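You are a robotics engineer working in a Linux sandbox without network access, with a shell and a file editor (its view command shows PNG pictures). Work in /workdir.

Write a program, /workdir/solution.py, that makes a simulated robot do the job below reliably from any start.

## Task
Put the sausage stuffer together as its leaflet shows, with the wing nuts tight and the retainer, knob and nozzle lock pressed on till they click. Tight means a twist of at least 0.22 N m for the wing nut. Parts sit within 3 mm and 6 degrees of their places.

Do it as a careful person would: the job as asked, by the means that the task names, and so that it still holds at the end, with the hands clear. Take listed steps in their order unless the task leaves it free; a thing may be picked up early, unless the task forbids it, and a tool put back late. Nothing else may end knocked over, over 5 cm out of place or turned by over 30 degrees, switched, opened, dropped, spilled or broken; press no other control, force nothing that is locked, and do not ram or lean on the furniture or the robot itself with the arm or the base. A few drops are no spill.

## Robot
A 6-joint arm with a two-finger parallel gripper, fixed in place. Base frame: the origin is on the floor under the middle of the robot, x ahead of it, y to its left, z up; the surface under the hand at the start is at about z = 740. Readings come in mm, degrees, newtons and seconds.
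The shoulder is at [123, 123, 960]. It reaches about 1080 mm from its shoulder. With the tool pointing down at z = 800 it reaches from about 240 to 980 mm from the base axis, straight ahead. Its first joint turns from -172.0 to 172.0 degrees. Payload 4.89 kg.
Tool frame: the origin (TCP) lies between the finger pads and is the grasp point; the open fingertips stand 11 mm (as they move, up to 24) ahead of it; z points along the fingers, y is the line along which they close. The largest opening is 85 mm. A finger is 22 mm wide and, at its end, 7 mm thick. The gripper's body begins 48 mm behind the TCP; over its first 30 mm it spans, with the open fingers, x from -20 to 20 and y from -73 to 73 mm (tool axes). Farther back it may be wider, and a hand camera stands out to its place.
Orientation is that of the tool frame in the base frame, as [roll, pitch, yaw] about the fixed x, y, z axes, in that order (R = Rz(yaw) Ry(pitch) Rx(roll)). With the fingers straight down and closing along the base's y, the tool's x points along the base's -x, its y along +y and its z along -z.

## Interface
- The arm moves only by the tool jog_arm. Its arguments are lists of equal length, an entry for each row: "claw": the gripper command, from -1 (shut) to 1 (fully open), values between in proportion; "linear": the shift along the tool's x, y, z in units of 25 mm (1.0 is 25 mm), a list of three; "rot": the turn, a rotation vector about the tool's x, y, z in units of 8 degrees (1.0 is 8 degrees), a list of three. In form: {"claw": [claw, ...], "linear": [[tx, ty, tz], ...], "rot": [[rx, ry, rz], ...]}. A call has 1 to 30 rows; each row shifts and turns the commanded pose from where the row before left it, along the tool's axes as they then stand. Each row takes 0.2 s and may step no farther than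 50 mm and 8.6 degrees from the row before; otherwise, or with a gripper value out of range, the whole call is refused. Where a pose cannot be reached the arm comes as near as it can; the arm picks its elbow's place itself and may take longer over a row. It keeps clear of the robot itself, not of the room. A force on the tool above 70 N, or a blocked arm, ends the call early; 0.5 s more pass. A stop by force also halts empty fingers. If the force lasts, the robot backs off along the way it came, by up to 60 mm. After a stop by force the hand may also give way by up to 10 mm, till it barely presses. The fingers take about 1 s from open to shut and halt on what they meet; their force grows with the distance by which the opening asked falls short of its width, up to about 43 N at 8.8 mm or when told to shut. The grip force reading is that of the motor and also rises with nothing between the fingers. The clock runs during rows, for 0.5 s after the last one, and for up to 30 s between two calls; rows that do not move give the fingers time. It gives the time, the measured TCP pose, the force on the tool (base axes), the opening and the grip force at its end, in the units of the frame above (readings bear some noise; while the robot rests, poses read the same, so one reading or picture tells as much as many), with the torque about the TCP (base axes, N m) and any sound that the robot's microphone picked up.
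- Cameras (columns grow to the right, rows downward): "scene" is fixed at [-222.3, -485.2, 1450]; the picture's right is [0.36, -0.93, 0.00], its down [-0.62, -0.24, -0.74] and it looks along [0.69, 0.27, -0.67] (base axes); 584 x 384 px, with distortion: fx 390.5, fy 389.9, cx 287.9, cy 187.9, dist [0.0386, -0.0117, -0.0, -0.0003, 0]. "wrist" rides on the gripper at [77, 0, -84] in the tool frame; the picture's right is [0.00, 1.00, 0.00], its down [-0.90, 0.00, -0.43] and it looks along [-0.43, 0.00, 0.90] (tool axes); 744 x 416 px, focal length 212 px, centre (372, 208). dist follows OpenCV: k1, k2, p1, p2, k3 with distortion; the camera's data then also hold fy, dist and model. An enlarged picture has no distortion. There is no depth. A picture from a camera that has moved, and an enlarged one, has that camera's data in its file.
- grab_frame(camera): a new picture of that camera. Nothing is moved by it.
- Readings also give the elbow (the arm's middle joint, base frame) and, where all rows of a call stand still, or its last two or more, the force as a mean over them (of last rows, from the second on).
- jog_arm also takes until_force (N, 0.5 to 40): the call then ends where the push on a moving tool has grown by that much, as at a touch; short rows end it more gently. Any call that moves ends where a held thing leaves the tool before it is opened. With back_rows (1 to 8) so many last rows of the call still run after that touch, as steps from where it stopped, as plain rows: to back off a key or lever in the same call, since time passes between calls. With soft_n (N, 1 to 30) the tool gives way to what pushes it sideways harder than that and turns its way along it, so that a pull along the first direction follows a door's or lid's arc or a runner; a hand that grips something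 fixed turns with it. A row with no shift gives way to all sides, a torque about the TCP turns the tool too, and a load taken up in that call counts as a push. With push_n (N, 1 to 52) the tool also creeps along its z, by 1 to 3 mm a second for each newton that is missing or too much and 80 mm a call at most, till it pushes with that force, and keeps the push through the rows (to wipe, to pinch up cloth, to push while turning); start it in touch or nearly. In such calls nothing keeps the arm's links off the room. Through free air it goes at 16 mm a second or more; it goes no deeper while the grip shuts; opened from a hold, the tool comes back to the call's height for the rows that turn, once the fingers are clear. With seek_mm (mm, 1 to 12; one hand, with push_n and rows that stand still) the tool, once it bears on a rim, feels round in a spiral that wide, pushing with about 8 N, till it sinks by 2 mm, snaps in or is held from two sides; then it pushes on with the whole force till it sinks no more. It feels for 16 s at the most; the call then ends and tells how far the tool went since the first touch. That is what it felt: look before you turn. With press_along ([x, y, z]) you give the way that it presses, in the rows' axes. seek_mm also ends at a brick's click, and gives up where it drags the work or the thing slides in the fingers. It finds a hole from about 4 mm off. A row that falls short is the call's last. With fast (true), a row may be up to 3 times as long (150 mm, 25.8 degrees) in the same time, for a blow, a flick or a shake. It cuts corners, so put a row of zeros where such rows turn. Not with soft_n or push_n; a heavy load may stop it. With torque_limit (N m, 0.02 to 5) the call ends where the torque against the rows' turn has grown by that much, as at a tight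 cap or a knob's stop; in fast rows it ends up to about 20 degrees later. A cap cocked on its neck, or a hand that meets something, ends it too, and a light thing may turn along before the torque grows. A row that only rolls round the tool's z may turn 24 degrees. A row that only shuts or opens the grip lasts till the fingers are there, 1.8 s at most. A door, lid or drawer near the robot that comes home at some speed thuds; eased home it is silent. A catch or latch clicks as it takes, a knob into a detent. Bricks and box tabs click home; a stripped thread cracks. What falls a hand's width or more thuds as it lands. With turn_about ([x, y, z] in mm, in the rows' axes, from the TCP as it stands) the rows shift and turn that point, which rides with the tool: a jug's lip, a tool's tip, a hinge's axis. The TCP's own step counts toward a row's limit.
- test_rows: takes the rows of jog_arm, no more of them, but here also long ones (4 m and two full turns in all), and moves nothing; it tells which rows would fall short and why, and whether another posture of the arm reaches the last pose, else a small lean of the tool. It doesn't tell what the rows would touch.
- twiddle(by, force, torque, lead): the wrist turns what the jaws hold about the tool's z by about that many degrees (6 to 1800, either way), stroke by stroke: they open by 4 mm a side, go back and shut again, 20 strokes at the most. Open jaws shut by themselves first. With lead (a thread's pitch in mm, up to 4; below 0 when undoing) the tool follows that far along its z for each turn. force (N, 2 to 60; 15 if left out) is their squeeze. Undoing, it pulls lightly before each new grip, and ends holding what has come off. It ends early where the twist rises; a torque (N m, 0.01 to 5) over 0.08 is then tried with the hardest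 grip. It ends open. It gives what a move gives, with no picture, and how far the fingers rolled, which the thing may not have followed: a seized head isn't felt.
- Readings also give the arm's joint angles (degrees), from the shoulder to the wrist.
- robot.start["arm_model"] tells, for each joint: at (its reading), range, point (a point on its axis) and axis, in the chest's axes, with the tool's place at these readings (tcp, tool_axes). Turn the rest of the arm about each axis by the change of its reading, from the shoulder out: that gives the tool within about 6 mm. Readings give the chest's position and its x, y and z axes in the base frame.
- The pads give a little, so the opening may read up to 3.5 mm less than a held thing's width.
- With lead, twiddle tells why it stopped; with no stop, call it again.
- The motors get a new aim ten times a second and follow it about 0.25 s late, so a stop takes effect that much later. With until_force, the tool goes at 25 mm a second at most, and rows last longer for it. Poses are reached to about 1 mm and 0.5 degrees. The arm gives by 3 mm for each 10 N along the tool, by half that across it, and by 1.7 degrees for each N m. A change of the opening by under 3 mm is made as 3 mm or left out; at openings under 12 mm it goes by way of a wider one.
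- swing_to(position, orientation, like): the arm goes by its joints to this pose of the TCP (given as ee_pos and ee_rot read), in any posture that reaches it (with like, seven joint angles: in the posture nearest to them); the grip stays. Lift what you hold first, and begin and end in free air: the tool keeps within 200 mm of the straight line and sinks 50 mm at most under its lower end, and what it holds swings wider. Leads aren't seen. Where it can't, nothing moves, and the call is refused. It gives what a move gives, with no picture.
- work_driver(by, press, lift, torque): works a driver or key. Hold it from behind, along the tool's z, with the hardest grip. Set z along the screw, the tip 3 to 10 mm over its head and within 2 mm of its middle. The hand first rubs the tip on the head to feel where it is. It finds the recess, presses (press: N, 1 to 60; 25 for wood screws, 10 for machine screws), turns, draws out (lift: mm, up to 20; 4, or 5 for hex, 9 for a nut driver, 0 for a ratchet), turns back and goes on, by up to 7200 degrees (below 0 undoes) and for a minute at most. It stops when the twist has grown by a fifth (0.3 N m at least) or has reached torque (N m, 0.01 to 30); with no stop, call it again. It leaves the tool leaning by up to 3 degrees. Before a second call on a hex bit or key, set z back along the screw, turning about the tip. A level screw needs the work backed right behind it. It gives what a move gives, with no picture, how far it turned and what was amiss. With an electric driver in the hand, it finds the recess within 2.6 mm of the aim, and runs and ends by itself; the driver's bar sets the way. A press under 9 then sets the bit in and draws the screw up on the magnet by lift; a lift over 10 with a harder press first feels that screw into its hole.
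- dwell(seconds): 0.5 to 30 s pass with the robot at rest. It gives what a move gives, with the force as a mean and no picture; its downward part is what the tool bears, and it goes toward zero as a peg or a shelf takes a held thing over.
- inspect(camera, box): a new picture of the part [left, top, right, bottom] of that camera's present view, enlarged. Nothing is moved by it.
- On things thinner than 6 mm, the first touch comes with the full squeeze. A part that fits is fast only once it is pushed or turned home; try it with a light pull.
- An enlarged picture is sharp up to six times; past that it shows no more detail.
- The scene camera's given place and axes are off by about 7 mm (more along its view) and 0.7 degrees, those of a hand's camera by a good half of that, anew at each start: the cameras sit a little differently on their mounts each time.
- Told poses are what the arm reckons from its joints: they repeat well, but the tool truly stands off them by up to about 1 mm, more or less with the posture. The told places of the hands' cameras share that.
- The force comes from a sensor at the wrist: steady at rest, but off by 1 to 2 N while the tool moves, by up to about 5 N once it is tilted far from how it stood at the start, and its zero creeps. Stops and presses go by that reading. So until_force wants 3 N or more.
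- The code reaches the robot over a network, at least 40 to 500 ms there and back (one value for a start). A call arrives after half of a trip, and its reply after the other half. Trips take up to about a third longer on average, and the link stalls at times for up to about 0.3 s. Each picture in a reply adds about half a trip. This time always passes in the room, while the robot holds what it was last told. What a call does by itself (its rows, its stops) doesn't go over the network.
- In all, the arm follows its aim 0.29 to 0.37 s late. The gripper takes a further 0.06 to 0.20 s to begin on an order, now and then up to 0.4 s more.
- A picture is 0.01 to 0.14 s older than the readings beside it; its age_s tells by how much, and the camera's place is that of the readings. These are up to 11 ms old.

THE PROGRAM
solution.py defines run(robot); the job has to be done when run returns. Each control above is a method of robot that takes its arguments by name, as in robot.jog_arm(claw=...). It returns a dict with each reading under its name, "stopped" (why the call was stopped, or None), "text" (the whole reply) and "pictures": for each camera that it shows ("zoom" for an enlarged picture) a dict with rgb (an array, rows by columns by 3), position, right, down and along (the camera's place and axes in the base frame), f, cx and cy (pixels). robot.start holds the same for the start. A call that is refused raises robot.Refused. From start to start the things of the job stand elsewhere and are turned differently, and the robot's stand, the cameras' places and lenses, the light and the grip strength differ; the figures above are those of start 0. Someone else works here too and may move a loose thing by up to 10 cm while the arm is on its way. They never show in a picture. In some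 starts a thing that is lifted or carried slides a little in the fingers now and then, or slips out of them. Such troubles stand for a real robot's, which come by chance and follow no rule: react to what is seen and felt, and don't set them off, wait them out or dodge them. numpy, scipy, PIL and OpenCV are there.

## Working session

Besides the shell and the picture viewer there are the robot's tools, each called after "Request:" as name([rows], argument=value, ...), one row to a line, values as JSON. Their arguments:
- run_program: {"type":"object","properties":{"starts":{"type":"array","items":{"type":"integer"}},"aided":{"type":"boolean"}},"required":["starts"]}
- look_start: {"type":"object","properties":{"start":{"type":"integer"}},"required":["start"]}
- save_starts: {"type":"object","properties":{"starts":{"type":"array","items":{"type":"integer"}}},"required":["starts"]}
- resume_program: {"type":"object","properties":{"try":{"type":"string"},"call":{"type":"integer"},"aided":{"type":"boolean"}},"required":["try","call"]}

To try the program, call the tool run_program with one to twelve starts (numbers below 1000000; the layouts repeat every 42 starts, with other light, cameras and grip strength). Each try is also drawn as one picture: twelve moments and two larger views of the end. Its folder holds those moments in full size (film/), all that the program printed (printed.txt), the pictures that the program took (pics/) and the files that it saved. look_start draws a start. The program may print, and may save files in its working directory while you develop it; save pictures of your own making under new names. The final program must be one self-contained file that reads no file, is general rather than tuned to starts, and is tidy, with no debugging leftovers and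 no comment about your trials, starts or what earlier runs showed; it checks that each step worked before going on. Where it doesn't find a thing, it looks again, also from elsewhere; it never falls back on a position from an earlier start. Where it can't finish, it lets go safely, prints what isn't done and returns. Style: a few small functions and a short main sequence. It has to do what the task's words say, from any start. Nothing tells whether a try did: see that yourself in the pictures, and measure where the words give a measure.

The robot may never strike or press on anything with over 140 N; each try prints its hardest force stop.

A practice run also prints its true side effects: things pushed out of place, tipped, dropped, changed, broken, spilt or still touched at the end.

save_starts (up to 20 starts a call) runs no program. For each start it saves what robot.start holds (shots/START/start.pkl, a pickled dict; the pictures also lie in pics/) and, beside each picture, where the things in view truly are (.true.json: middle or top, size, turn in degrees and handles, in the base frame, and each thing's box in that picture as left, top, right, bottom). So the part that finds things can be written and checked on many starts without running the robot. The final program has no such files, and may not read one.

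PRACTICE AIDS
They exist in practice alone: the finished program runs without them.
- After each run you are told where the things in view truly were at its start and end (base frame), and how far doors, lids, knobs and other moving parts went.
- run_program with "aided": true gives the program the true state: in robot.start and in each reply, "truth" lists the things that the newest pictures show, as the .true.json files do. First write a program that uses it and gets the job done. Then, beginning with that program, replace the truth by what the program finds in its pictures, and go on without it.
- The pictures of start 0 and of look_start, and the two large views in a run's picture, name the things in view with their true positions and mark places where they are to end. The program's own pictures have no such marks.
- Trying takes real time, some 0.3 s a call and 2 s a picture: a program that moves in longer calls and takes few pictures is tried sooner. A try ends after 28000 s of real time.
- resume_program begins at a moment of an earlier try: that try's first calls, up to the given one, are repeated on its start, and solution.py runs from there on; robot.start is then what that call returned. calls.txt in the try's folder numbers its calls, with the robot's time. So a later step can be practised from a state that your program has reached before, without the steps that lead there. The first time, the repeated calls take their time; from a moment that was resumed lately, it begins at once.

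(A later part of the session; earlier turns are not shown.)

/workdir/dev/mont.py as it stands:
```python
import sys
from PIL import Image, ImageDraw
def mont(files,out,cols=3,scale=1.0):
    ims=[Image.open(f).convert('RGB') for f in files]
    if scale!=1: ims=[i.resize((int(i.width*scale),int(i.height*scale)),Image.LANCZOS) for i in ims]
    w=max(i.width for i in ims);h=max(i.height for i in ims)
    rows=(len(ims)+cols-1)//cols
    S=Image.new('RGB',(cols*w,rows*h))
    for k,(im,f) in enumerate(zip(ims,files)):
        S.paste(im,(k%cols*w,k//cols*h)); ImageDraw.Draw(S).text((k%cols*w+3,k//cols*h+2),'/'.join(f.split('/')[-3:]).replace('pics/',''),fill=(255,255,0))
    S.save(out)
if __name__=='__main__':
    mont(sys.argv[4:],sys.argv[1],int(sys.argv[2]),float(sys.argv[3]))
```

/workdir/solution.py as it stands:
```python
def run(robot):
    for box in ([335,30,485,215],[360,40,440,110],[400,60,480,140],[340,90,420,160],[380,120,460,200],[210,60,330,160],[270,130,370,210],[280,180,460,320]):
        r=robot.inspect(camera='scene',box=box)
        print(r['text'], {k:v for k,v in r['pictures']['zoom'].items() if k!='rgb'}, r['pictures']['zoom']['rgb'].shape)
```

View /workdir/dev/m.png

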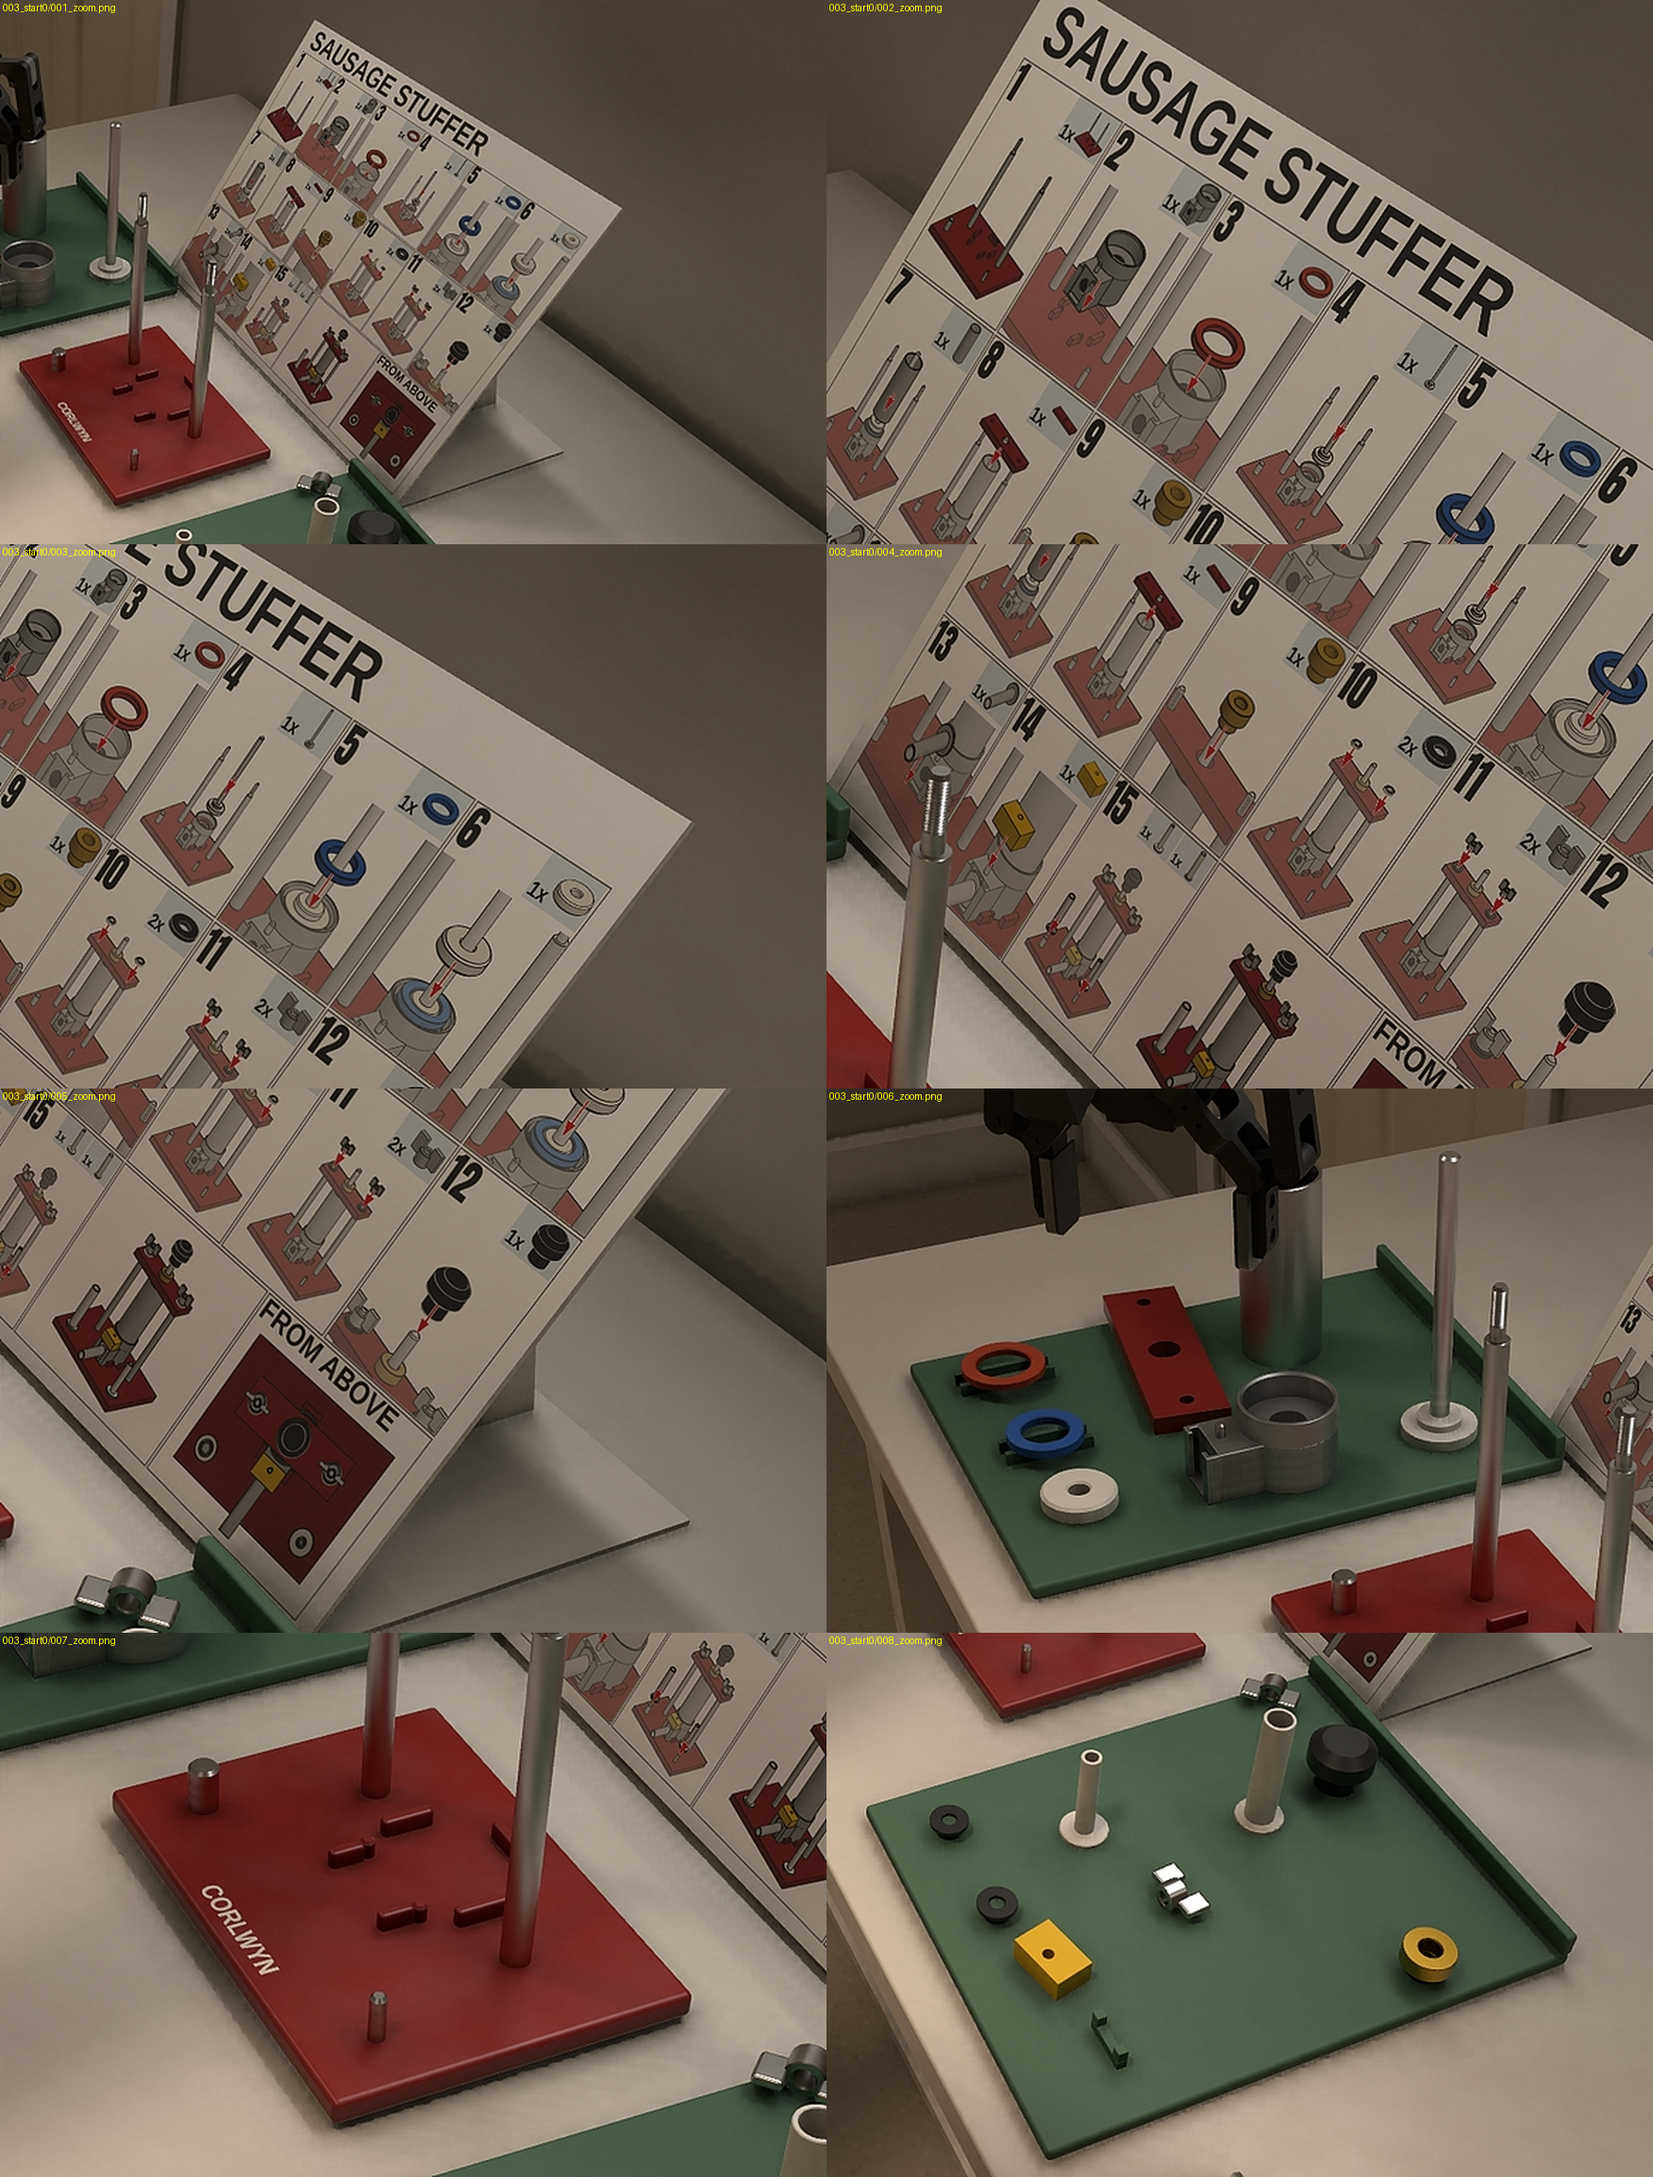

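```bash
cd /workdir && cat > dev/truth.py <<'E'
import json,pickle,numpy as np
def truth(i):
    T=[]
    for c in ('scene','wrist'):
        for t in json.load(open(f'/workdir/shots/{i}/pics/000_{c}.true.json'))['things']:
            if not any(t['name']==u['name'] and t['centre']==u['centre'] for u in T): T.append(t)
    return T
if __name__=='__main__':
    from collections import defaultdict
    D=defaultdict(list)
    for i in range(20):
        for t in truth(i): D[t['name']].append((i,t))
        d=pickle.load(open(f'shots/{i}/start.pkl','rb'))
        p=d['pictures']
        print(i,d['ee_pos'],d['ee_rot'],d['chest position'],p['scene']['position'],p['scene']['f'],p['scene']['rgb'].shape,p['wrist']['f'],p['wrist']['rgb'].shape,'dist' in p['wrist'], d['arm_model']['point'][0])
    for n,L in D.items():
        print(n,len(L),set(tuple(t['size']) for i,t in L), set(k for i,t in L for k in t)-{'name','centre','size','yaw','tilt','foot_top_z','box'})
        print('   ',' '.join(f"{i}:{t['tilt']}/{t['foot_top_z'][0]:.0f}" for i,t in L))
E
python3 dev/truth.py
```

```text
0 [559.0, -103.4, 1004.7] [180.0, 0.0, -180.0] [-0.0, -0.1, 959.8] [-222.3 -485.2 1450. ] 390.5 (384, 584, 3) 211.7 (416, 744, 3) False [60.0, 0.0, 0.0]
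1 [178.3, -446.7, 1047.7] [-180.0, 0.0, 180.0] [0.1, -0.1, 959.9] [ 770.6  502.8 1380.6] 452.2 (384, 584, 3) 211.7 (416, 744, 3) False [60.0, 0.0, 0.0]
2 [571.6, -38.8, 1057.1] [-180.0, 0.0, -180.0] [0.1, 0.1, 960.0] [-346.2 -639.3 1391.3] 434.5 (384, 584, 3) 211.7 (416, 744, 3) False [60.0, 0.0, 0.0]
3 [360.0, -400.3, 1064.3] [180.0, 0.0, -180.0] [0.1, -0.1, 960.1] [ 678.2  398.4 1725.8] 426.3 (384, 584, 3) 211.7 (416, 744, 3) False [60.0, 0.0, 0.0]
4 [477.4, -270.5, 1019.1] [179.9, 0.1, -180.0] [-0.1, -0.0, 960.0] [ 592.3  350.2 1724.8] 460.2 (384, 584, 3) 211.7 (416, 744, 3) False [60.0, 0.0, 0.0]
5 [584.6, -174.1, 1068.4] [-180.0, 0.0, 180.0] [0.1, 0.1, 960.1] [-218.2 -245.7 1490. ] 502.6 (384, 584, 3) 211.7 (416, 744, 3) False [60.0, 0.0, 0.0]
6 [484.6, -329.5, 1076.9] [180.0, 0.0, 180.0] [-0.1, -0.0, 959.9] [ 661.3  539.3 1389.2] 457.2 (384, 584, 3) 211.7 (416, 744, 3) False [60.0, 0.0, 0.0]
7 [389.1, -422.7, 994.0] [180.0, -0.1, 180.0] [0.0, -0.1, 960.0] [ 820.   416.1 1578.8] 410.9 (384, 584, 3) 211.7 (416, 744, 3) False [60.0, 0.0, 0.0]
8 [558.5, -46.3, 1055.7] [180.0, 0.0, -180.0] [0.0, -0.0, 959.9] [-427.6 -532.4 1879.6] 519.6 (384, 584, 3) 211.7 (416, 744, 3) False [60.0, 0.0, 0.0]
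9 [541.5, 146.6, 1090.0] [180.0, 0.1, 180.0] [0.1, -0.1, 959.9] [-204.  -344.7 1655. ] 411.8 (384, 584, 3) 211.7 (416, 744, 3) False [60.0, 0.0, 0.0]
10 [349.7, -298.4, 1078.2] [180.0, 0.0, 180.0] [-0.1, -0.0, 960.0] [  72.8 -583.8 1596.6] 437.0 (384, 584, 3) 211.7 (416, 744, 3) False [60.0, 0.0, 0.0]
11 [587.6, -43.3, 1092.9] [-180.0, 0.1, -180.0] [0.1, -0.0, 960.0] [-161.4 -572.1 1443.5] 397.8 (384, 584, 3) 211.7 (416, 744, 3) False [60.0, 0.0, 0.0]
12 [552.3, -12.8, 1051.3] [180.0, 0.0, -180.0] [0.1, 0.2, 960.0] [-606.  -516.9 1666.8] 519.6 (384, 584, 3) 211.7 (416, 744, 3) False [60.0, 0.0, 0.0]
13 [589.9, -10.5, 1010.9] [-180.0, 0.0, -180.0] [0.1, 0.0, 960.0] [-154.6 -555.9 1581.2] 379.2 (384, 584, 3) 211.7 (416, 744, 3) False [60.0, 0.0, 0.0]
14 [406.9, -403.8, 1081.2] [180.0, 0.0, -180.0] [0.1, 0.1, 960.0] [ 678.4  412.4 1581.1] 367.4 (384, 584, 3) 211.7 (416, 744, 3) False [60.0, 0.0, 0.0]
15 [438.8, -49.3, 1023.9] [-179.9, 0.1, -179.9] [0.1, 0.1, 959.9] [-323.1 -492.  1438.7] 506.0 (384, 584, 3) 211.7 (416, 744, 3) False [60.0, 0.0, 0.0]
16 [205.6, -526.3, 1046.5] [-180.0, 0.0, -180.0] [0.0, 0.1, 959.9] [ 431.8  496.4 1600.3] 451.8 (384, 584, 3) 211.7 (416, 744, 3) False [60.0, 0.0, 0.0]
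17 [569.6, -159.8, 1064.9] [-180.0, -0.1, -179.9] [-0.0, -0.1, 959.9] [ -92.9 -528.2 1491.1] 398.7 (384, 584, 3) 211.7 (416, 744, 3) False [60.0, 0.0, 0.0]
18 [486.0, -387.5, 1038.6] [180.0, 0.0, 180.0] [-0.1, 0.0, 960.1] [ 727.3  572.2 1379.7] 503.2 (384, 584, 3) 211.7 (416, 744, 3) False [60.0, 0.0, 0.0]
19 [344.7, -452.1, 1071.2] [-180.0, 0.0, -179.9] [0.1, -0.2, 960.1] [ 512.9  473.7 1565.4] 458.3 (384, 584, 3) 211.7 (416, 744, 3) False [60.0, 0.0, 0.0]
outlet cup 20 {(59.0, 88.0, 48.0)} set()
    0:0/750 1:0/750 2:0/750 3:0/750 4:0/750 5:0/750 6:0/750 7:0/750 8:0/750 9:0/750 10:0/750 11:0/750 12:0/750 13:0/750 14:0/750 15:0/750 16:0/750 17:0/750 18:0/750 19:0/750
gasket 20 {(52.0, 52.0, 5.0)} set()
    0:0/758 1:0/758 2:0/758 3:0/758 4:0/758 5:0/758 6:0/758 7:0/758 8:0/758 9:0/758 10:0/758 11:0/758 12:0/758 13:0/758 14:0/758 15:0/758 16:0/758 17:0/758 18:0/758 19:0/758
plunger 20 {(46.0, 46.0, 178.0)} set()
    0:0/750 1:0/750 2:0/750 3:0/750 4:0/750 5:0/750 6:0/750 7:0/750 8:0/750 9:0/750 10:0/750 11:0/750 12:0/750 13:0/750 14:0/750 15:0/750 16:0/750 17:0/750 18:0/750 19:0/750
piston seal 20 {(46.0, 46.0, 6.0)} set()
    0:0/758 1:0/758 2:0/758 3:0/758 4:0/758 5:0/758 6:0/758 7:0/758 8:0/758 9:0/758 10:0/758 11:0/758 12:0/758 13:0/758 14:0/758 15:0/758 16:0/758 17:0/758 18:0/758 19:0/758
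barrel 20 {(52.0, 52.0, 120.0)} set()
    0:0/750 1:0/750 2:0/750 3:0/750 4:0/750 5:0/750 6:0/750 7:0/750 8:0/750 9:0/750 10:0/750 11:0/750 12:0/750 13:0/750 14:0/750 15:0/750 16:0/750 17:0/750 18:0/750 19:0/750
cross head 20 {(156.0, 48.0, 12.0)} set()
    0:0/750 1:0/750 2:0/750 3:0/750 4:0/750 5:0/750 6:0/750 7:0/750 8:0/750 9:0/750 10:7/740 11:0/750 12:7/740 13:0/750 14:0/750 15:0/750 16:0/750 17:0/750 18:0/750 19:0/750
guide bush 20 {(30.0, 30.0, 21.0)} set()
    0:0/750 1:0/750 2:61/732 3:0/750 4:0/750 5:0/750 6:0/750 7:0/750 8:0/750 9:180/740 10:0/750 11:0/750 12:0/750 13:0/750 14:0/750 15:0/750 16:0/750 17:0/750 18:0/750 19:0/750
washer 40 {(24.0, 24.0, 3.0)} set()
    0:0/758 0:0/758 1:0/758 1:0/758 2:0/758 2:0/758 3:0/758 3:0/758 4:0/758 4:0/758 5:0/758 5:0/758 6:0/758 6:0/758 7:0/758 7:0/758 8:0/758 8:0/758 9:0/758 9:0/758 10:0/758 10:0/758 11:0/758 11:0/758 12:0/758 12:0/758 13:0/758 13:0/758 14:0/758 14:0/758 15:0/758 15:0/758 16:0/758 16:0/758 17:0/758 17:0/758 18:0/758 18:0/758 19:0/758 19:0/758
steel nozzle 20 {(30.0, 75.0, 30.0)} set()
    0:103/730 1:45/737 2:16/740 3:16/740 4:7/741 5:70/729 6:101/737 7:17/731 8:16/740 9:15/739 10:13/733 11:15/740 12:12/737 13:6/742 14:16/740 15:16/740 16:13/733 17:20/730 18:16/740 19:135/727
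wide nozzle 20 {(30.0, 30.0, 85.0)} set()
    0:0/750 1:0/750 2:0/750 3:94/728 4:94/731 5:0/750 6:0/750 7:0/750 8:0/750 9:0/750 10:0/750 11:0/750 12:0/750 13:94/731 14:0/750 15:94/728 16:0/750 17:0/750 18:0/750 19:0/750
thin nozzle 20 {(30.0, 30.0, 65.0)} set()
    0:0/750 1:0/750 2:0/750 3:0/750 4:0/750 5:98/725 6:0/750 7:0/750 8:0/750 9:0/750 10:0/750 11:0/750 12:0/750 13:98/728 14:0/750 15:0/750 16:0/750 17:0/750 18:0/750 19:0/750
retainer disc 20 {(44.0, 44.0, 11.0)} set()
    0:0/750 1:0/750 2:0/750 3:0/750 4:22/737 5:0/750 6:0/750 7:0/750 8:23/738 9:0/750 10:26/737 11:0/750 12:0/750 13:0/750 14:0/750 15:28/736 16:24/737 17:0/750 18:0/750 19:0/750
wing nut 40 {(38.0, 17.0, 21.0)} set()
    0:90/750 0:90/750 1:90/744 1:90/744 2:90/744 2:90/744 3:134/734 3:0/740 4:90/750 4:89/734 5:90/750 5:90/750 6:90/744 6:90/744 7:81/734 7:90/750 8:90/734 8:90/744 9:90/743 9:90/744 10:90/750 10:90/750 11:90/734 11:90/744 12:90/750 12:90/750 13:90/744 13:90/744 14:90/744 14:90/744 15:0/750 15:90/744 16:90/750 16:90/750 17:90/750 17:90/750 18:90/744 18:90/744 19:0/740 19:90/750
palm knob 20 {(42.0, 42.0, 37.0)} set()
    0:0/750 1:0/750 2:0/750 3:0/750 4:0/750 5:0/750 6:0/750 7:0/750 8:0/750 9:0/750 10:0/750 11:67/725 12:0/750 13:0/750 14:0/750 15:0/750 16:0/750 17:90/740 18:68/729 19:67/729
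```

```bash
cd /workdir && cat > dev/lib0.py <<'E'
import time, pickle
import numpy as np, cv2
from scipy.spatial.transform import Rotation as Rot
def rv(v): return Rot.from_rotvec(np.radians(v)).as_matrix()
def pose(r):
    T=np.eye(4); T[:3,:3]=Rot.from_euler('xyz',r['ee_rot'],degrees=True).as_matrix(); T[:3,3]=r['ee_pos']; return T
def mk(p,R):
    T=np.eye(4);T[:3,:3]=R;T[:3,3]=p;return T
DOWN=np.diag([-1.,1,-1])
def ori(yaw,tilt=0):
    # yaw: heading the camera looks toward; tilt>0 swings fingers toward the heading
    return rv([0,0,yaw])@rv([0,-tilt,0])@DOWN
CAM=np.array([77.,0,-84]); ALONG=np.array([-0.4296,0,0.903])
def view(target,yaw,pitch,dist):
    R=ori(yaw,pitch-25.4)
    return mk(np.array(target)-R@ALONG*dist-R@CAM,R)
class Arm:
    def __init__(s,robot):
        s.r=robot; s.last=robot.start; s.claw=1.0; s.cmd=pose(robot.start); s.log=[]
    def rows(s,A,B,step=45,turn=8):
        w=Rot.from_matrix(A[:3,:3].T@B[:3,:3]).as_rotvec(degrees=True); d=B[:3,3]-A[:3,3]
        n=int(max(1,np.ceil(np.linalg.norm(d)/step),np.ceil(np.linalg.norm(w)/turn)))
        return [((A[:3,:3]@rv(w*i/n)).T@d/n/25,w/n/8) for i in range(n)]
    def go(s,*Ts,step=45,turn=8,claw=None,**kw):
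        if claw is not None: s.claw=claw
        A=pose(s.last); rows=[]
        for B in Ts: rows+=s.rows(A,B,step,turn); A=B
        for i in range(0,len(rows),30):
            c=rows[i:i+30]
            s.last=s.r.jog_arm(claw=[s.claw]*len(c),linear=[list(map(float,a)) for a,b in c],rot=[list(map(float,b)) for a,b in c],**kw)
            if s.last['stopped']: break
        E=np.linalg.inv(A)@pose(s.last)
        print('go t',s.last['time'],'err',np.round(pose(s.last)[:3,3]-A[:3,3],1),np.round(Rot.from_matrix(E[:3,:3]).as_rotvec(degrees=True),1),'F',s.last['wrist_force'],s.last['stopped'])
        return s.last
    def zoom(s,u,v,z,cam='wrist'):
        w,h=(744,416) if cam=='wrist' else (584,384)
        u=np.clip(u,w/2/z,w-w/2/z);v=np.clip(v,h/2/z,h-h/2/z)
        r=s.r.inspect(camera=cam,box=[float(u-w/2/z),float(v-h/2/z),float(u+w/2/z),float(v+h/2/z)])
        return r
E
cat dev/lib0.py > solution.py; cat >> solution.py <<'E'
def run(robot):
    import os
    print(os.getcwd(), os.listdir('.'))
    a=Arm(robot)
    h=-46.5; ey=np.array([np.cos(np.radians(h)),np.sin(np.radians(h)),0]); ex=np.cross(ey,[0,0,1])
    base=np.array([615,-235,752.])
    t=time.time()
    r=a.go(mk([559,-103,1080],ori(0)),view(base+ey*210+[0,0,130],h,50,330))
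    print('real',time.time()-t); t=time.time()
    print(r['text']); print(r.keys(), r['pictures'].keys())
    for u,v,z in [(372,208,1.8),(300,150,4),(444,150,4),(300,208,4),(444,208,4),(300,266,4),(444,266,4)]:
        r=a.zoom(u,v,z); print('real',time.time()-t); t=time.time()
    print(r['text'],r.keys())
    r=robot.grab_frame(camera='wrist'); print(r['text'],r.keys()); print('real',time.time()-t); t=time.time()
    r=robot.dwell(seconds=10); print(r['text']); print('real',time.time()-t); t=time.time()
    T=view(base,h,25,300)
    r=robot.swing_to(position=list(T[:3,3]),orientation=list(Rot.from_matrix(T[:3,:3]).as_euler('xyz',degrees=True)))
    a.last=r; print(T[:3,3],r['text']); print('real',time.time()-t); t=time.time()
    a.zoom(372,208,2.5)
    print(robot.test_rows(claw=[1],linear=[[0,0,1]],rot=[[0,0,0]]))
    print(robot.test_rows(claw=[1],linear=[[-40,0,0]],rot=[[0,0,0]]))
    for i in range(3): a.go(T)
    a.go(view(base,h,0,330));a.zoom(372,208,2.5)
E
```

```text
(no output)
```

Request:
run_program(starts=[0])

```text
start 0: the program ran to its end; ended at 20 s after 19 calls; force stops 0; side effects: none; picture: runs/004_start0/film.png
truly, at the start (base frame, mm): outlet cup middle [748.0, -74.0, 774.0], turned -136.0 degrees; gasket middle [785.0, 117.0, 760.0], turned -136.0 degrees; plunger middle [827.0, -154.0, 839.0], turned -136.0 degrees; piston seal middle [724.0, 58.0, 761.0], turned -136.0 degrees; barrel middle [885.0, -28.0, 810.0], turned -135.0 degrees; cross head middle [838.0, 32.0, 756.0], turned 37.0 degrees; guide bush middle [363.0, -566.0, 760.0], turned -63.0 degrees; washer middle [367.0, -282.0, 759.0], turned -137.0 degrees; washer middle [316.0, -330.0, 759.0], turned -137.0 degrees; steel nozzle middle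 [168.0, -470.0, 752.0], turned 50.0 degrees; wide nozzle middle [445.0, -457.0, 792.0], turned 70.0 degrees; thin nozzle middle [396.0, -359.0, 782.0], turned -142.0 degrees; retainer disc middle [679.0, 14.0, 755.0], turned -120.0 degrees; wing nut middle [553.0, -442.0, 758.0], turned -94.0 degrees; wing nut middle [363.0, -425.0, 758.0], turned 49.0 degrees; palm knob middle [493.0, -496.0, 768.0], turned 31.0 degrees
truly, at the end (base frame, mm): outlet cup middle [748.0, -74.0, 774.0], turned -136.0 degrees; gasket middle [785.0, 117.0, 760.0], turned -136.0 degrees; plunger middle [827.0, -154.0, 839.0], turned -136.0 degrees; piston seal middle [724.0, 58.0, 761.0], turned -136.0 degrees; barrel middle [885.0, -28.0, 810.0], turned -135.0 degrees; cross head middle [838.0, 32.0, 756.0], turned 37.0 degrees; guide bush middle [363.0, -566.0, 760.0], turned -63.0 degrees; washer middle [367.0, -282.0, 759.0], turned -137.0 degrees; washer middle [316.0, -330.0, 759.0], turned -137.0 degrees; steel nozzle middle [168.0, -470.0, 752.0], turned 50.0 degrees; wide nozzle middle [445.0, -457.0, 792.0], turned 70.0 degrees; thin nozzle middle [396.0, -359.0, 782.0], turned -142.0 degrees; retainer disc middle [679.0, 14.0, 755.0], turned -120.0 degrees; wing nut middle [553.0, -442.0, 758.0], turned -94.0 degrees; wing nut middle [363.0, -425.0, 758.0], turned 49.0 degrees; palm knob middle [493.0, -496.0, 768.0], turned 31.0 degrees
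ger_gap: 85.3
finger_force: 0.1
joint angles: [-35.1, 13.2, 0.0, 98.3, 135.2, 94.7, 10.6]
elbow: [142.9, -50.1, 1374.1]
joints allow a turn about the tool's z of: [160.0, -180.0]
chest position: [-0.0, -0.1, 959.8]
chest axes: [[1.0, 0.0, 0.0], [0.0, 1.0, 0.0], [0.0, 0.0, 1.0]]
dict_keys(['stopped', 'text', 'time', 'ee_pos', 'ee_rot', 'wrist_force', 'torque', 'finger_gap', 'finger_force', 'joint angles', 'elbow', "joints allow a turn about the tool's z of", 'chest position', 'chest axes', 'pictures']) dict_keys([])
real 0.6018528938293457
real 0.5073835849761963
real 0.49726343154907227
real 0.46396660804748535
real 0.47451043128967285
real 0.45400023460388184
real 0.4760711193084717
4.00 times; it has an f, cx and cy of its own dict_keys(['stopped', 'text', '4.00 times; it has an f, cx and cy of its own', 'pictures'])
taken dict_keys(['stopped', 'text', 'taken', 'pictures'])
real 0.5014269351959229
time: 14.2
ee_pos: [658.0, -279.9, 1049.6]
ee_rot: [-180.0, 24.3, 133.4]
wrist_force: [-0.1, 0.6, -0.2]
mean force: [-0.19, 0.78, -0.09]
torque: [-0.09, -0.02, -0.01]
finger_gap: 85.3
finger_force: 0.1
joint angles: [-35.0, 13.1, 0.0, 98.4, 135.5, 94.7, 10.6]
elbow: [142.9, -50.1, 1374.1]
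chest position: [-0.0, -0.1, 959.8]
chest axes: [[1.0, 0.0, 0.0], [0.0, 1.0, 0.0], [0.0, 0.0, 1.0]]
real 4.6647398471832275
[ 580.18719825 -198.31496141  939.25763316] time: 15.4
ee_pos: [579.9, -197.8, 938.8]
ee_rot: [180.0, -0.5, 133.7]
wrist_force: [-0.1, 0.2, 0.4]
torque: [-0.03, -0.01, 0.01]
finger_gap: 85.3
finger_force: 0.1
joint angles: [-34.8, 13.6, 0.0, 105.7, 118.8, 89.9, 11.5]
elbow: [146.1, -51.0, 1372.9]
chest position: [-0.0, -0.1, 959.8]
chest axes: [[1.0, 0.0, 0.0], [0.0, 1.0, 0.0], [0.0, 0.0, 1.0]]
real 0.7900030612945557
{'stopped': None, 'text': 'every row is in reach', 'every row is in reach': '', 'pictures': {}}
{'stopped': None, 'text': 'would fall short: row 1 (row 1: joint 3 at its end (1 is at the shoulder); short by 639.0 mm and 0.0 degrees; no clear posture reaches the last pose from here)', 'would fall short': 'row 1 (row 1: joint 3 at its end (1 is at the shoulder); short by 639.0 mm and 0.0 degrees; no clear posture reaches the last pose from here)', 'pictures': {}}
go t 16.7 err [ 0.3 -0.8  0.7] [-0.   0.2  0.3] F [-0.1, -0.2, 0.5] None
go t 17.6 err [-0.2  0.  -0.3] [ 0.2 -0.3 -0.2] F [0.4, 0.5, 0.5] None
go t 18.6 err [-0.2  0.  -0.3] [-0.   0.2  0.3] F [-0.1, 0.3, 0.7] None
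go t 20.2 err [0.5 0.8 0.8] [ 0.  -0.3 -0.3] F [1.0, -0.3, 0.4] None
```

```bash
cd /workdir; d=$(ls -d runs/* | tail -1); cat $d/printed.txt; ls $d $d/pics; cat $d/calls.txt
```

```text
/workdir/runs/004_start0 ['.link', 'solution.py', 'printed.txt', 'pics']
go t 2.5 err [ 0.2 -0.   0.2] [-0.   0.4  0.2] F [-0.3, 0.7, -0.2] None
real 1.9277946949005127
time: 2.5
ee_pos: [657.9, -280.0, 1049.8]
ee_rot: [179.9, 24.2, 133.3]
wrist_force: [-0.3, 0.7, -0.2]
torque: [-0.11, -0.06, 0.0]
finger_gap: 85.3
finger_force: 0.1
joint angles: [-35.1, 13.2, 0.0, 98.3, 135.2, 94.7, 10.6]
elbow: [142.9, -50.1, 1374.1]
joints allow a turn about the tool's z of: [160.0, -180.0]
chest position: [-0.0, -0.1, 959.8]
chest axes: [[1.0, 0.0, 0.0], [0.0, 1.0, 0.0], [0.0, 0.0, 1.0]]
dict_keys(['stopped', 'text', 'time', 'ee_pos', 'ee_rot', 'wrist_force', 'torque', 'finger_gap', 'finger_force', 'joint angles', 'elbow', "joints allow a turn about the tool's z of", 'chest position', 'chest axes', 'pictures']) dict_keys([])
real 0.6018528938293457
real 0.5073835849761963
real 0.49726343154907227
real 0.46396660804748535
real 0.47451043128967285
real 0.45400023460388184
real 0.4760711193084717
4.00 times; it has an f, cx and cy of its own dict_keys(['stopped', 'text', '4.00 times; it has an f, cx and cy of its own', 'pictures'])
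taken dict_keys(['stopped', 'text', 'taken', 'pictures'])
real 0.5014269351959229
time: 14.2
ee_pos: [658.0, -279.9, 1049.6]
ee_rot: [-180.0, 24.3, 133.4]
wrist_force: [-0.1, 0.6, -0.2]
mean force: [-0.19, 0.78, -0.09]
torque: [-0.09, -0.02, -0.01]
finger_gap: 85.3
finger_force: 0.1
joint angles: [-35.0, 13.1, 0.0, 98.4, 135.5, 94.7, 10.6]
elbow: [142.9, -50.1, 1374.1]
chest position: [-0.0, -0.1, 959.8]
chest axes: [[1.0, 0.0, 0.0], [0.0, 1.0, 0.0], [0.0, 0.0, 1.0]]
real 4.6647398471832275
[ 580.18719825 -198.31496141  939.25763316] time: 15.4
ee_pos: [579.9, -197.8, 938.8]
ee_rot: [180.0, -0.5, 133.7]
wrist_force: [-0.1, 0.2, 0.4]
torque: [-0.03, -0.01, 0.01]
finger_gap: 85.3
finger_force: 0.1
joint angles: [-34.8, 13.6, 0.0, 105.7, 118.8, 89.9, 11.5]
elbow: [146.1, -51.0, 1372.9]
chest position: [-0.0, -0.1, 959.8]
chest axes: [[1.0, 0.0, 0.0], [0.0, 1.0, 0.0], [0.0, 0.0, 1.0]]
real 0.7900030612945557
{'stopped': None, 'text': 'every row is in reach', 'every row is in reach': '', 'pictures': {}}
{'stopped': None, 'text': 'would fall short: row 1 (row 1: joint 3 at its end (1 is at the shoulder); short by 639.0 mm and 0.0 degrees; no clear posture reaches the last pose from here)', 'would fall short': 'row 1 (row 1: joint 3 at its end (1 is at the shoulder); short by 639.0 mm and 0.0 degrees; no clear posture reaches the last pose from here)', 'pictures': {}}
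go t 16.7 err [ 0.3 -0.8  0.7] [-0.   0.2  0.3] F [-0.1, -0.2, 0.5] None
go t 17.6 err [-0.2  0.  -0.3] [ 0.2 -0.3 -0.2] F [0.4, 0.5, 0.5] None
go t 18.6 err [-0.2  0.  -0.3] [-0.   0.2  0.3] F [-0.1, 0.3, 0.7] None
go t 20.2 err [0.5 0.8 0.8] [ 0.  -0.3 -0.3] F [1.0, -0.3, 0.4] None
runs/004_start0:
calls.txt
film
film.png
pics
printed.txt
solution.py

runs/004_start0/pics:
000_scene.json
000_scene.png
000_wrist.json
000_wrist.png
002_zoom.json
002_zoom.png
003_zoom.json
003_zoom.png
004_zoom.json
004_zoom.png
005_zoom.json
005_zoom.png
006_zoom.json
006_zoom.png
007_zoom.json
007_zoom.png
008_zoom.json
008_zoom.png
009_wrist.json
009_wrist.png
013_zoom.json
013_zoom.png
021_zoom.json
021_zoom.png
1 2.5 s jog_arm
2 2.6 s inspect
3 2.7 s inspect
4 2.9 s inspect
5 3.0 s inspect
6 3.1 s inspect
7 3.2 s inspect
8 3.4 s inspect
9 3.5 s grab_frame
10 14.2 s dwell
11 15.4 s swing_to
12 15.5 s inspect
13 15.6 s test_rows
14 15.7 s test_rows
15 16.7 s jog_arm
16 17.6 s jog_arm
17 18.6 s jog_arm
18 20.2 s jog_arm
19 20.3 s inspect
```

```bash
cd /workdir && python3 - <<'E'
from PIL import Image
fs=[f'runs/004_start0/pics/00{i}_zoom.png' for i in (8,7,6,5,4,3)]
S=Image.new('RGB',(744*2,416*3))
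for k,f in enumerate(fs): S.paste(Image.open(f).rotate(180),(k%2*744,k//2*416))
S.save('dev/m.png')
E
python3 dev/mont.py dev/m2.png 2 1 runs/004_start0/pics/{002_zoom,009_wrist,013_zoom,021_zoom}.png
```

```text
(no output)
```

View /workdir/dev/m.png

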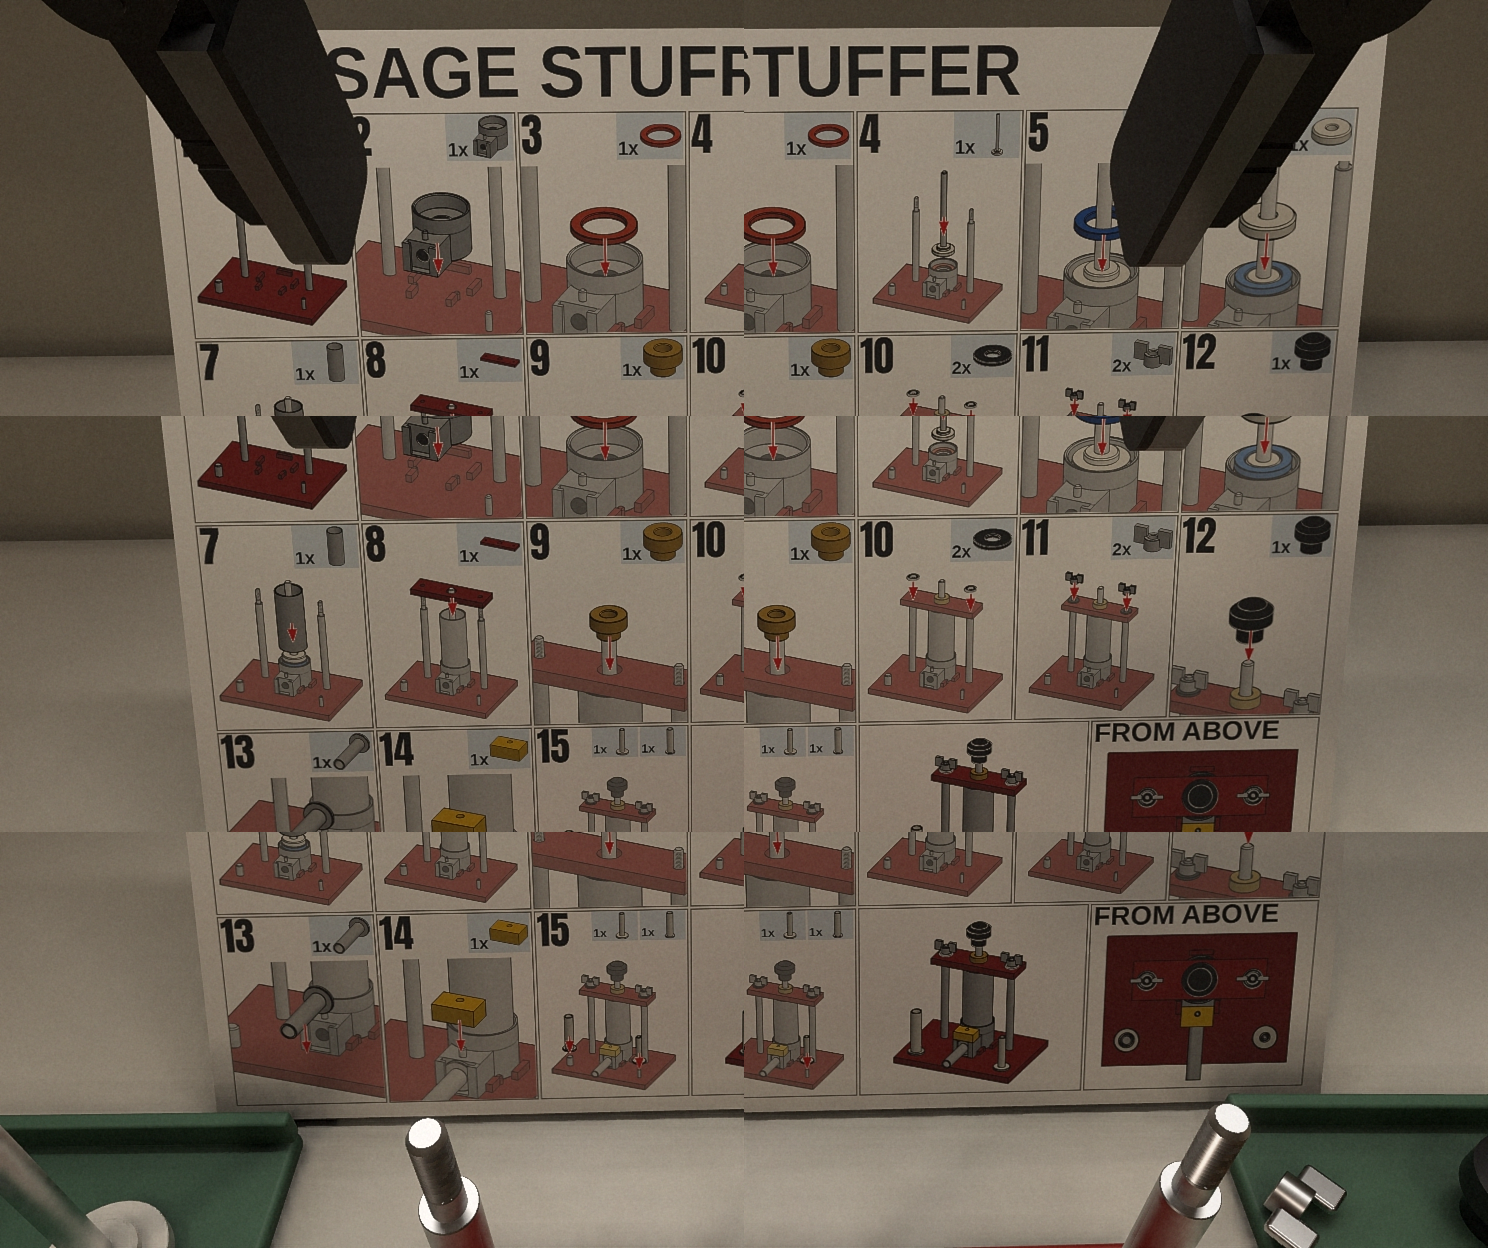

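View /workdir/dev/m2.png

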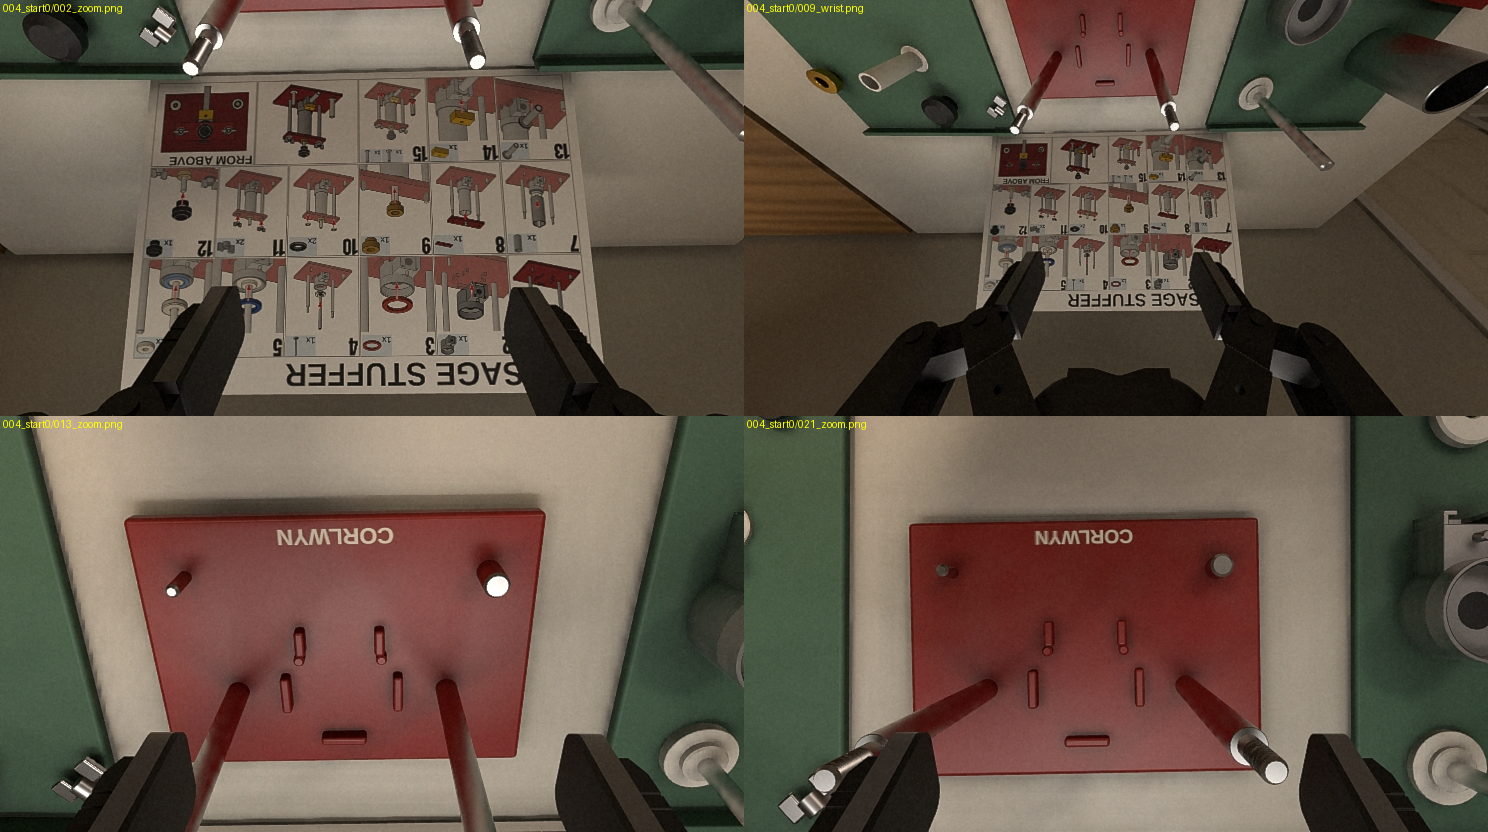

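```bash
cd /workdir && cat >> dev/lib0.py <<'E'
    def shot(s,target,z,tag):
        T=pose(s.last); Rc=T[:3,:3]@np.array([[0,-.903,-.4296],[1,0,0],[0,-.4296,.903]])
        q=Rc.T@(np.array(target)-T[:3,:3]@CAM-T[:3,3])
        r=s.zoom(372+211.7*q[0]/q[2],208+211.7*q[1]/q[2],z)
        s.log.append(dict(tag=tag,pic=r['pictures']['zoom'],last={k:v for k,v in s.last.items() if k not in('pictures','text')},truth=r.get('truth')))
    def save(s): pickle.dump(s.log,open('log.pkl','wb'))
E
cat dev/lib0.py > solution.py; cat >> solution.py <<'E'
def run(robot):
    a=Arm(robot)
    h=-46.5; ey=np.array([np.cos(np.radians(h)),np.sin(np.radians(h)),0]); ex=np.cross(ey,[0,0,1])
    base=np.array([600,-228,752.])
    a.go(mk([559,-103,1080],ori(0)))
    def look(t,yaw,pitch,dist,z,tag):
        T=view(t,h+yaw,pitch,dist); print(tag,np.round(T[:3,3]))
        a.go(T); a.last=robot.dwell(seconds=0.5); a.shot(t,z,tag)
    for yaw,pitch,dist in [(0,0,360),(45,10,380),(90,10,400),(90,35,450),(45,40,450),(0,40,450),(0,20,400),(-45,40,450),(-90,35,450),(-90,10,400),(-45,10,380)]:
        look(base+[0,0,40],yaw,pitch,dist,2.6,'base')
    look(base+[0,0,20],0,60,380,3,'base'); a.shot(base+ey*20+[0,0,150],4,'base')
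    look(base+[0,0,140],0,75,350,4,'base')
    P=dict(cup=[748,-74,774],gasket=[785,117,760],seal=[724,58,761],ret=[679,14,755],head=[838,32,756],barrel=[885,-28,810],plunger=[827,-154,770],knob=[493,-496,768],nut1=[553,-442,758],wide=[445,-457,792],thin=[396,-359,782],washer=[367,-282,759],nut2=[363,-425,758],bush=[363,-566,760],lock=[285,-392,757],steel=[168,-470,752])
    a.go(view(base,h,25,420))
    for n,p in P.items():
        p=np.array(p,float)
        z=3.3 if n in('head','barrel') else 5 if n in ('cup','wide','steel','plunger') else 6
        look(p,0,0,345 if n in ('plunger','barrel','cup','head') else 300,z,n)
        look(p,0,40,380 if n in ('plunger','barrel','cup','head') else 300,z,n)
        look(p,-30 if p[0]>600 else 30,62,400,z*1.2,n)
        a.go(view(p,h,25,400))
    a.save()
E
```

```text
(no output)
```

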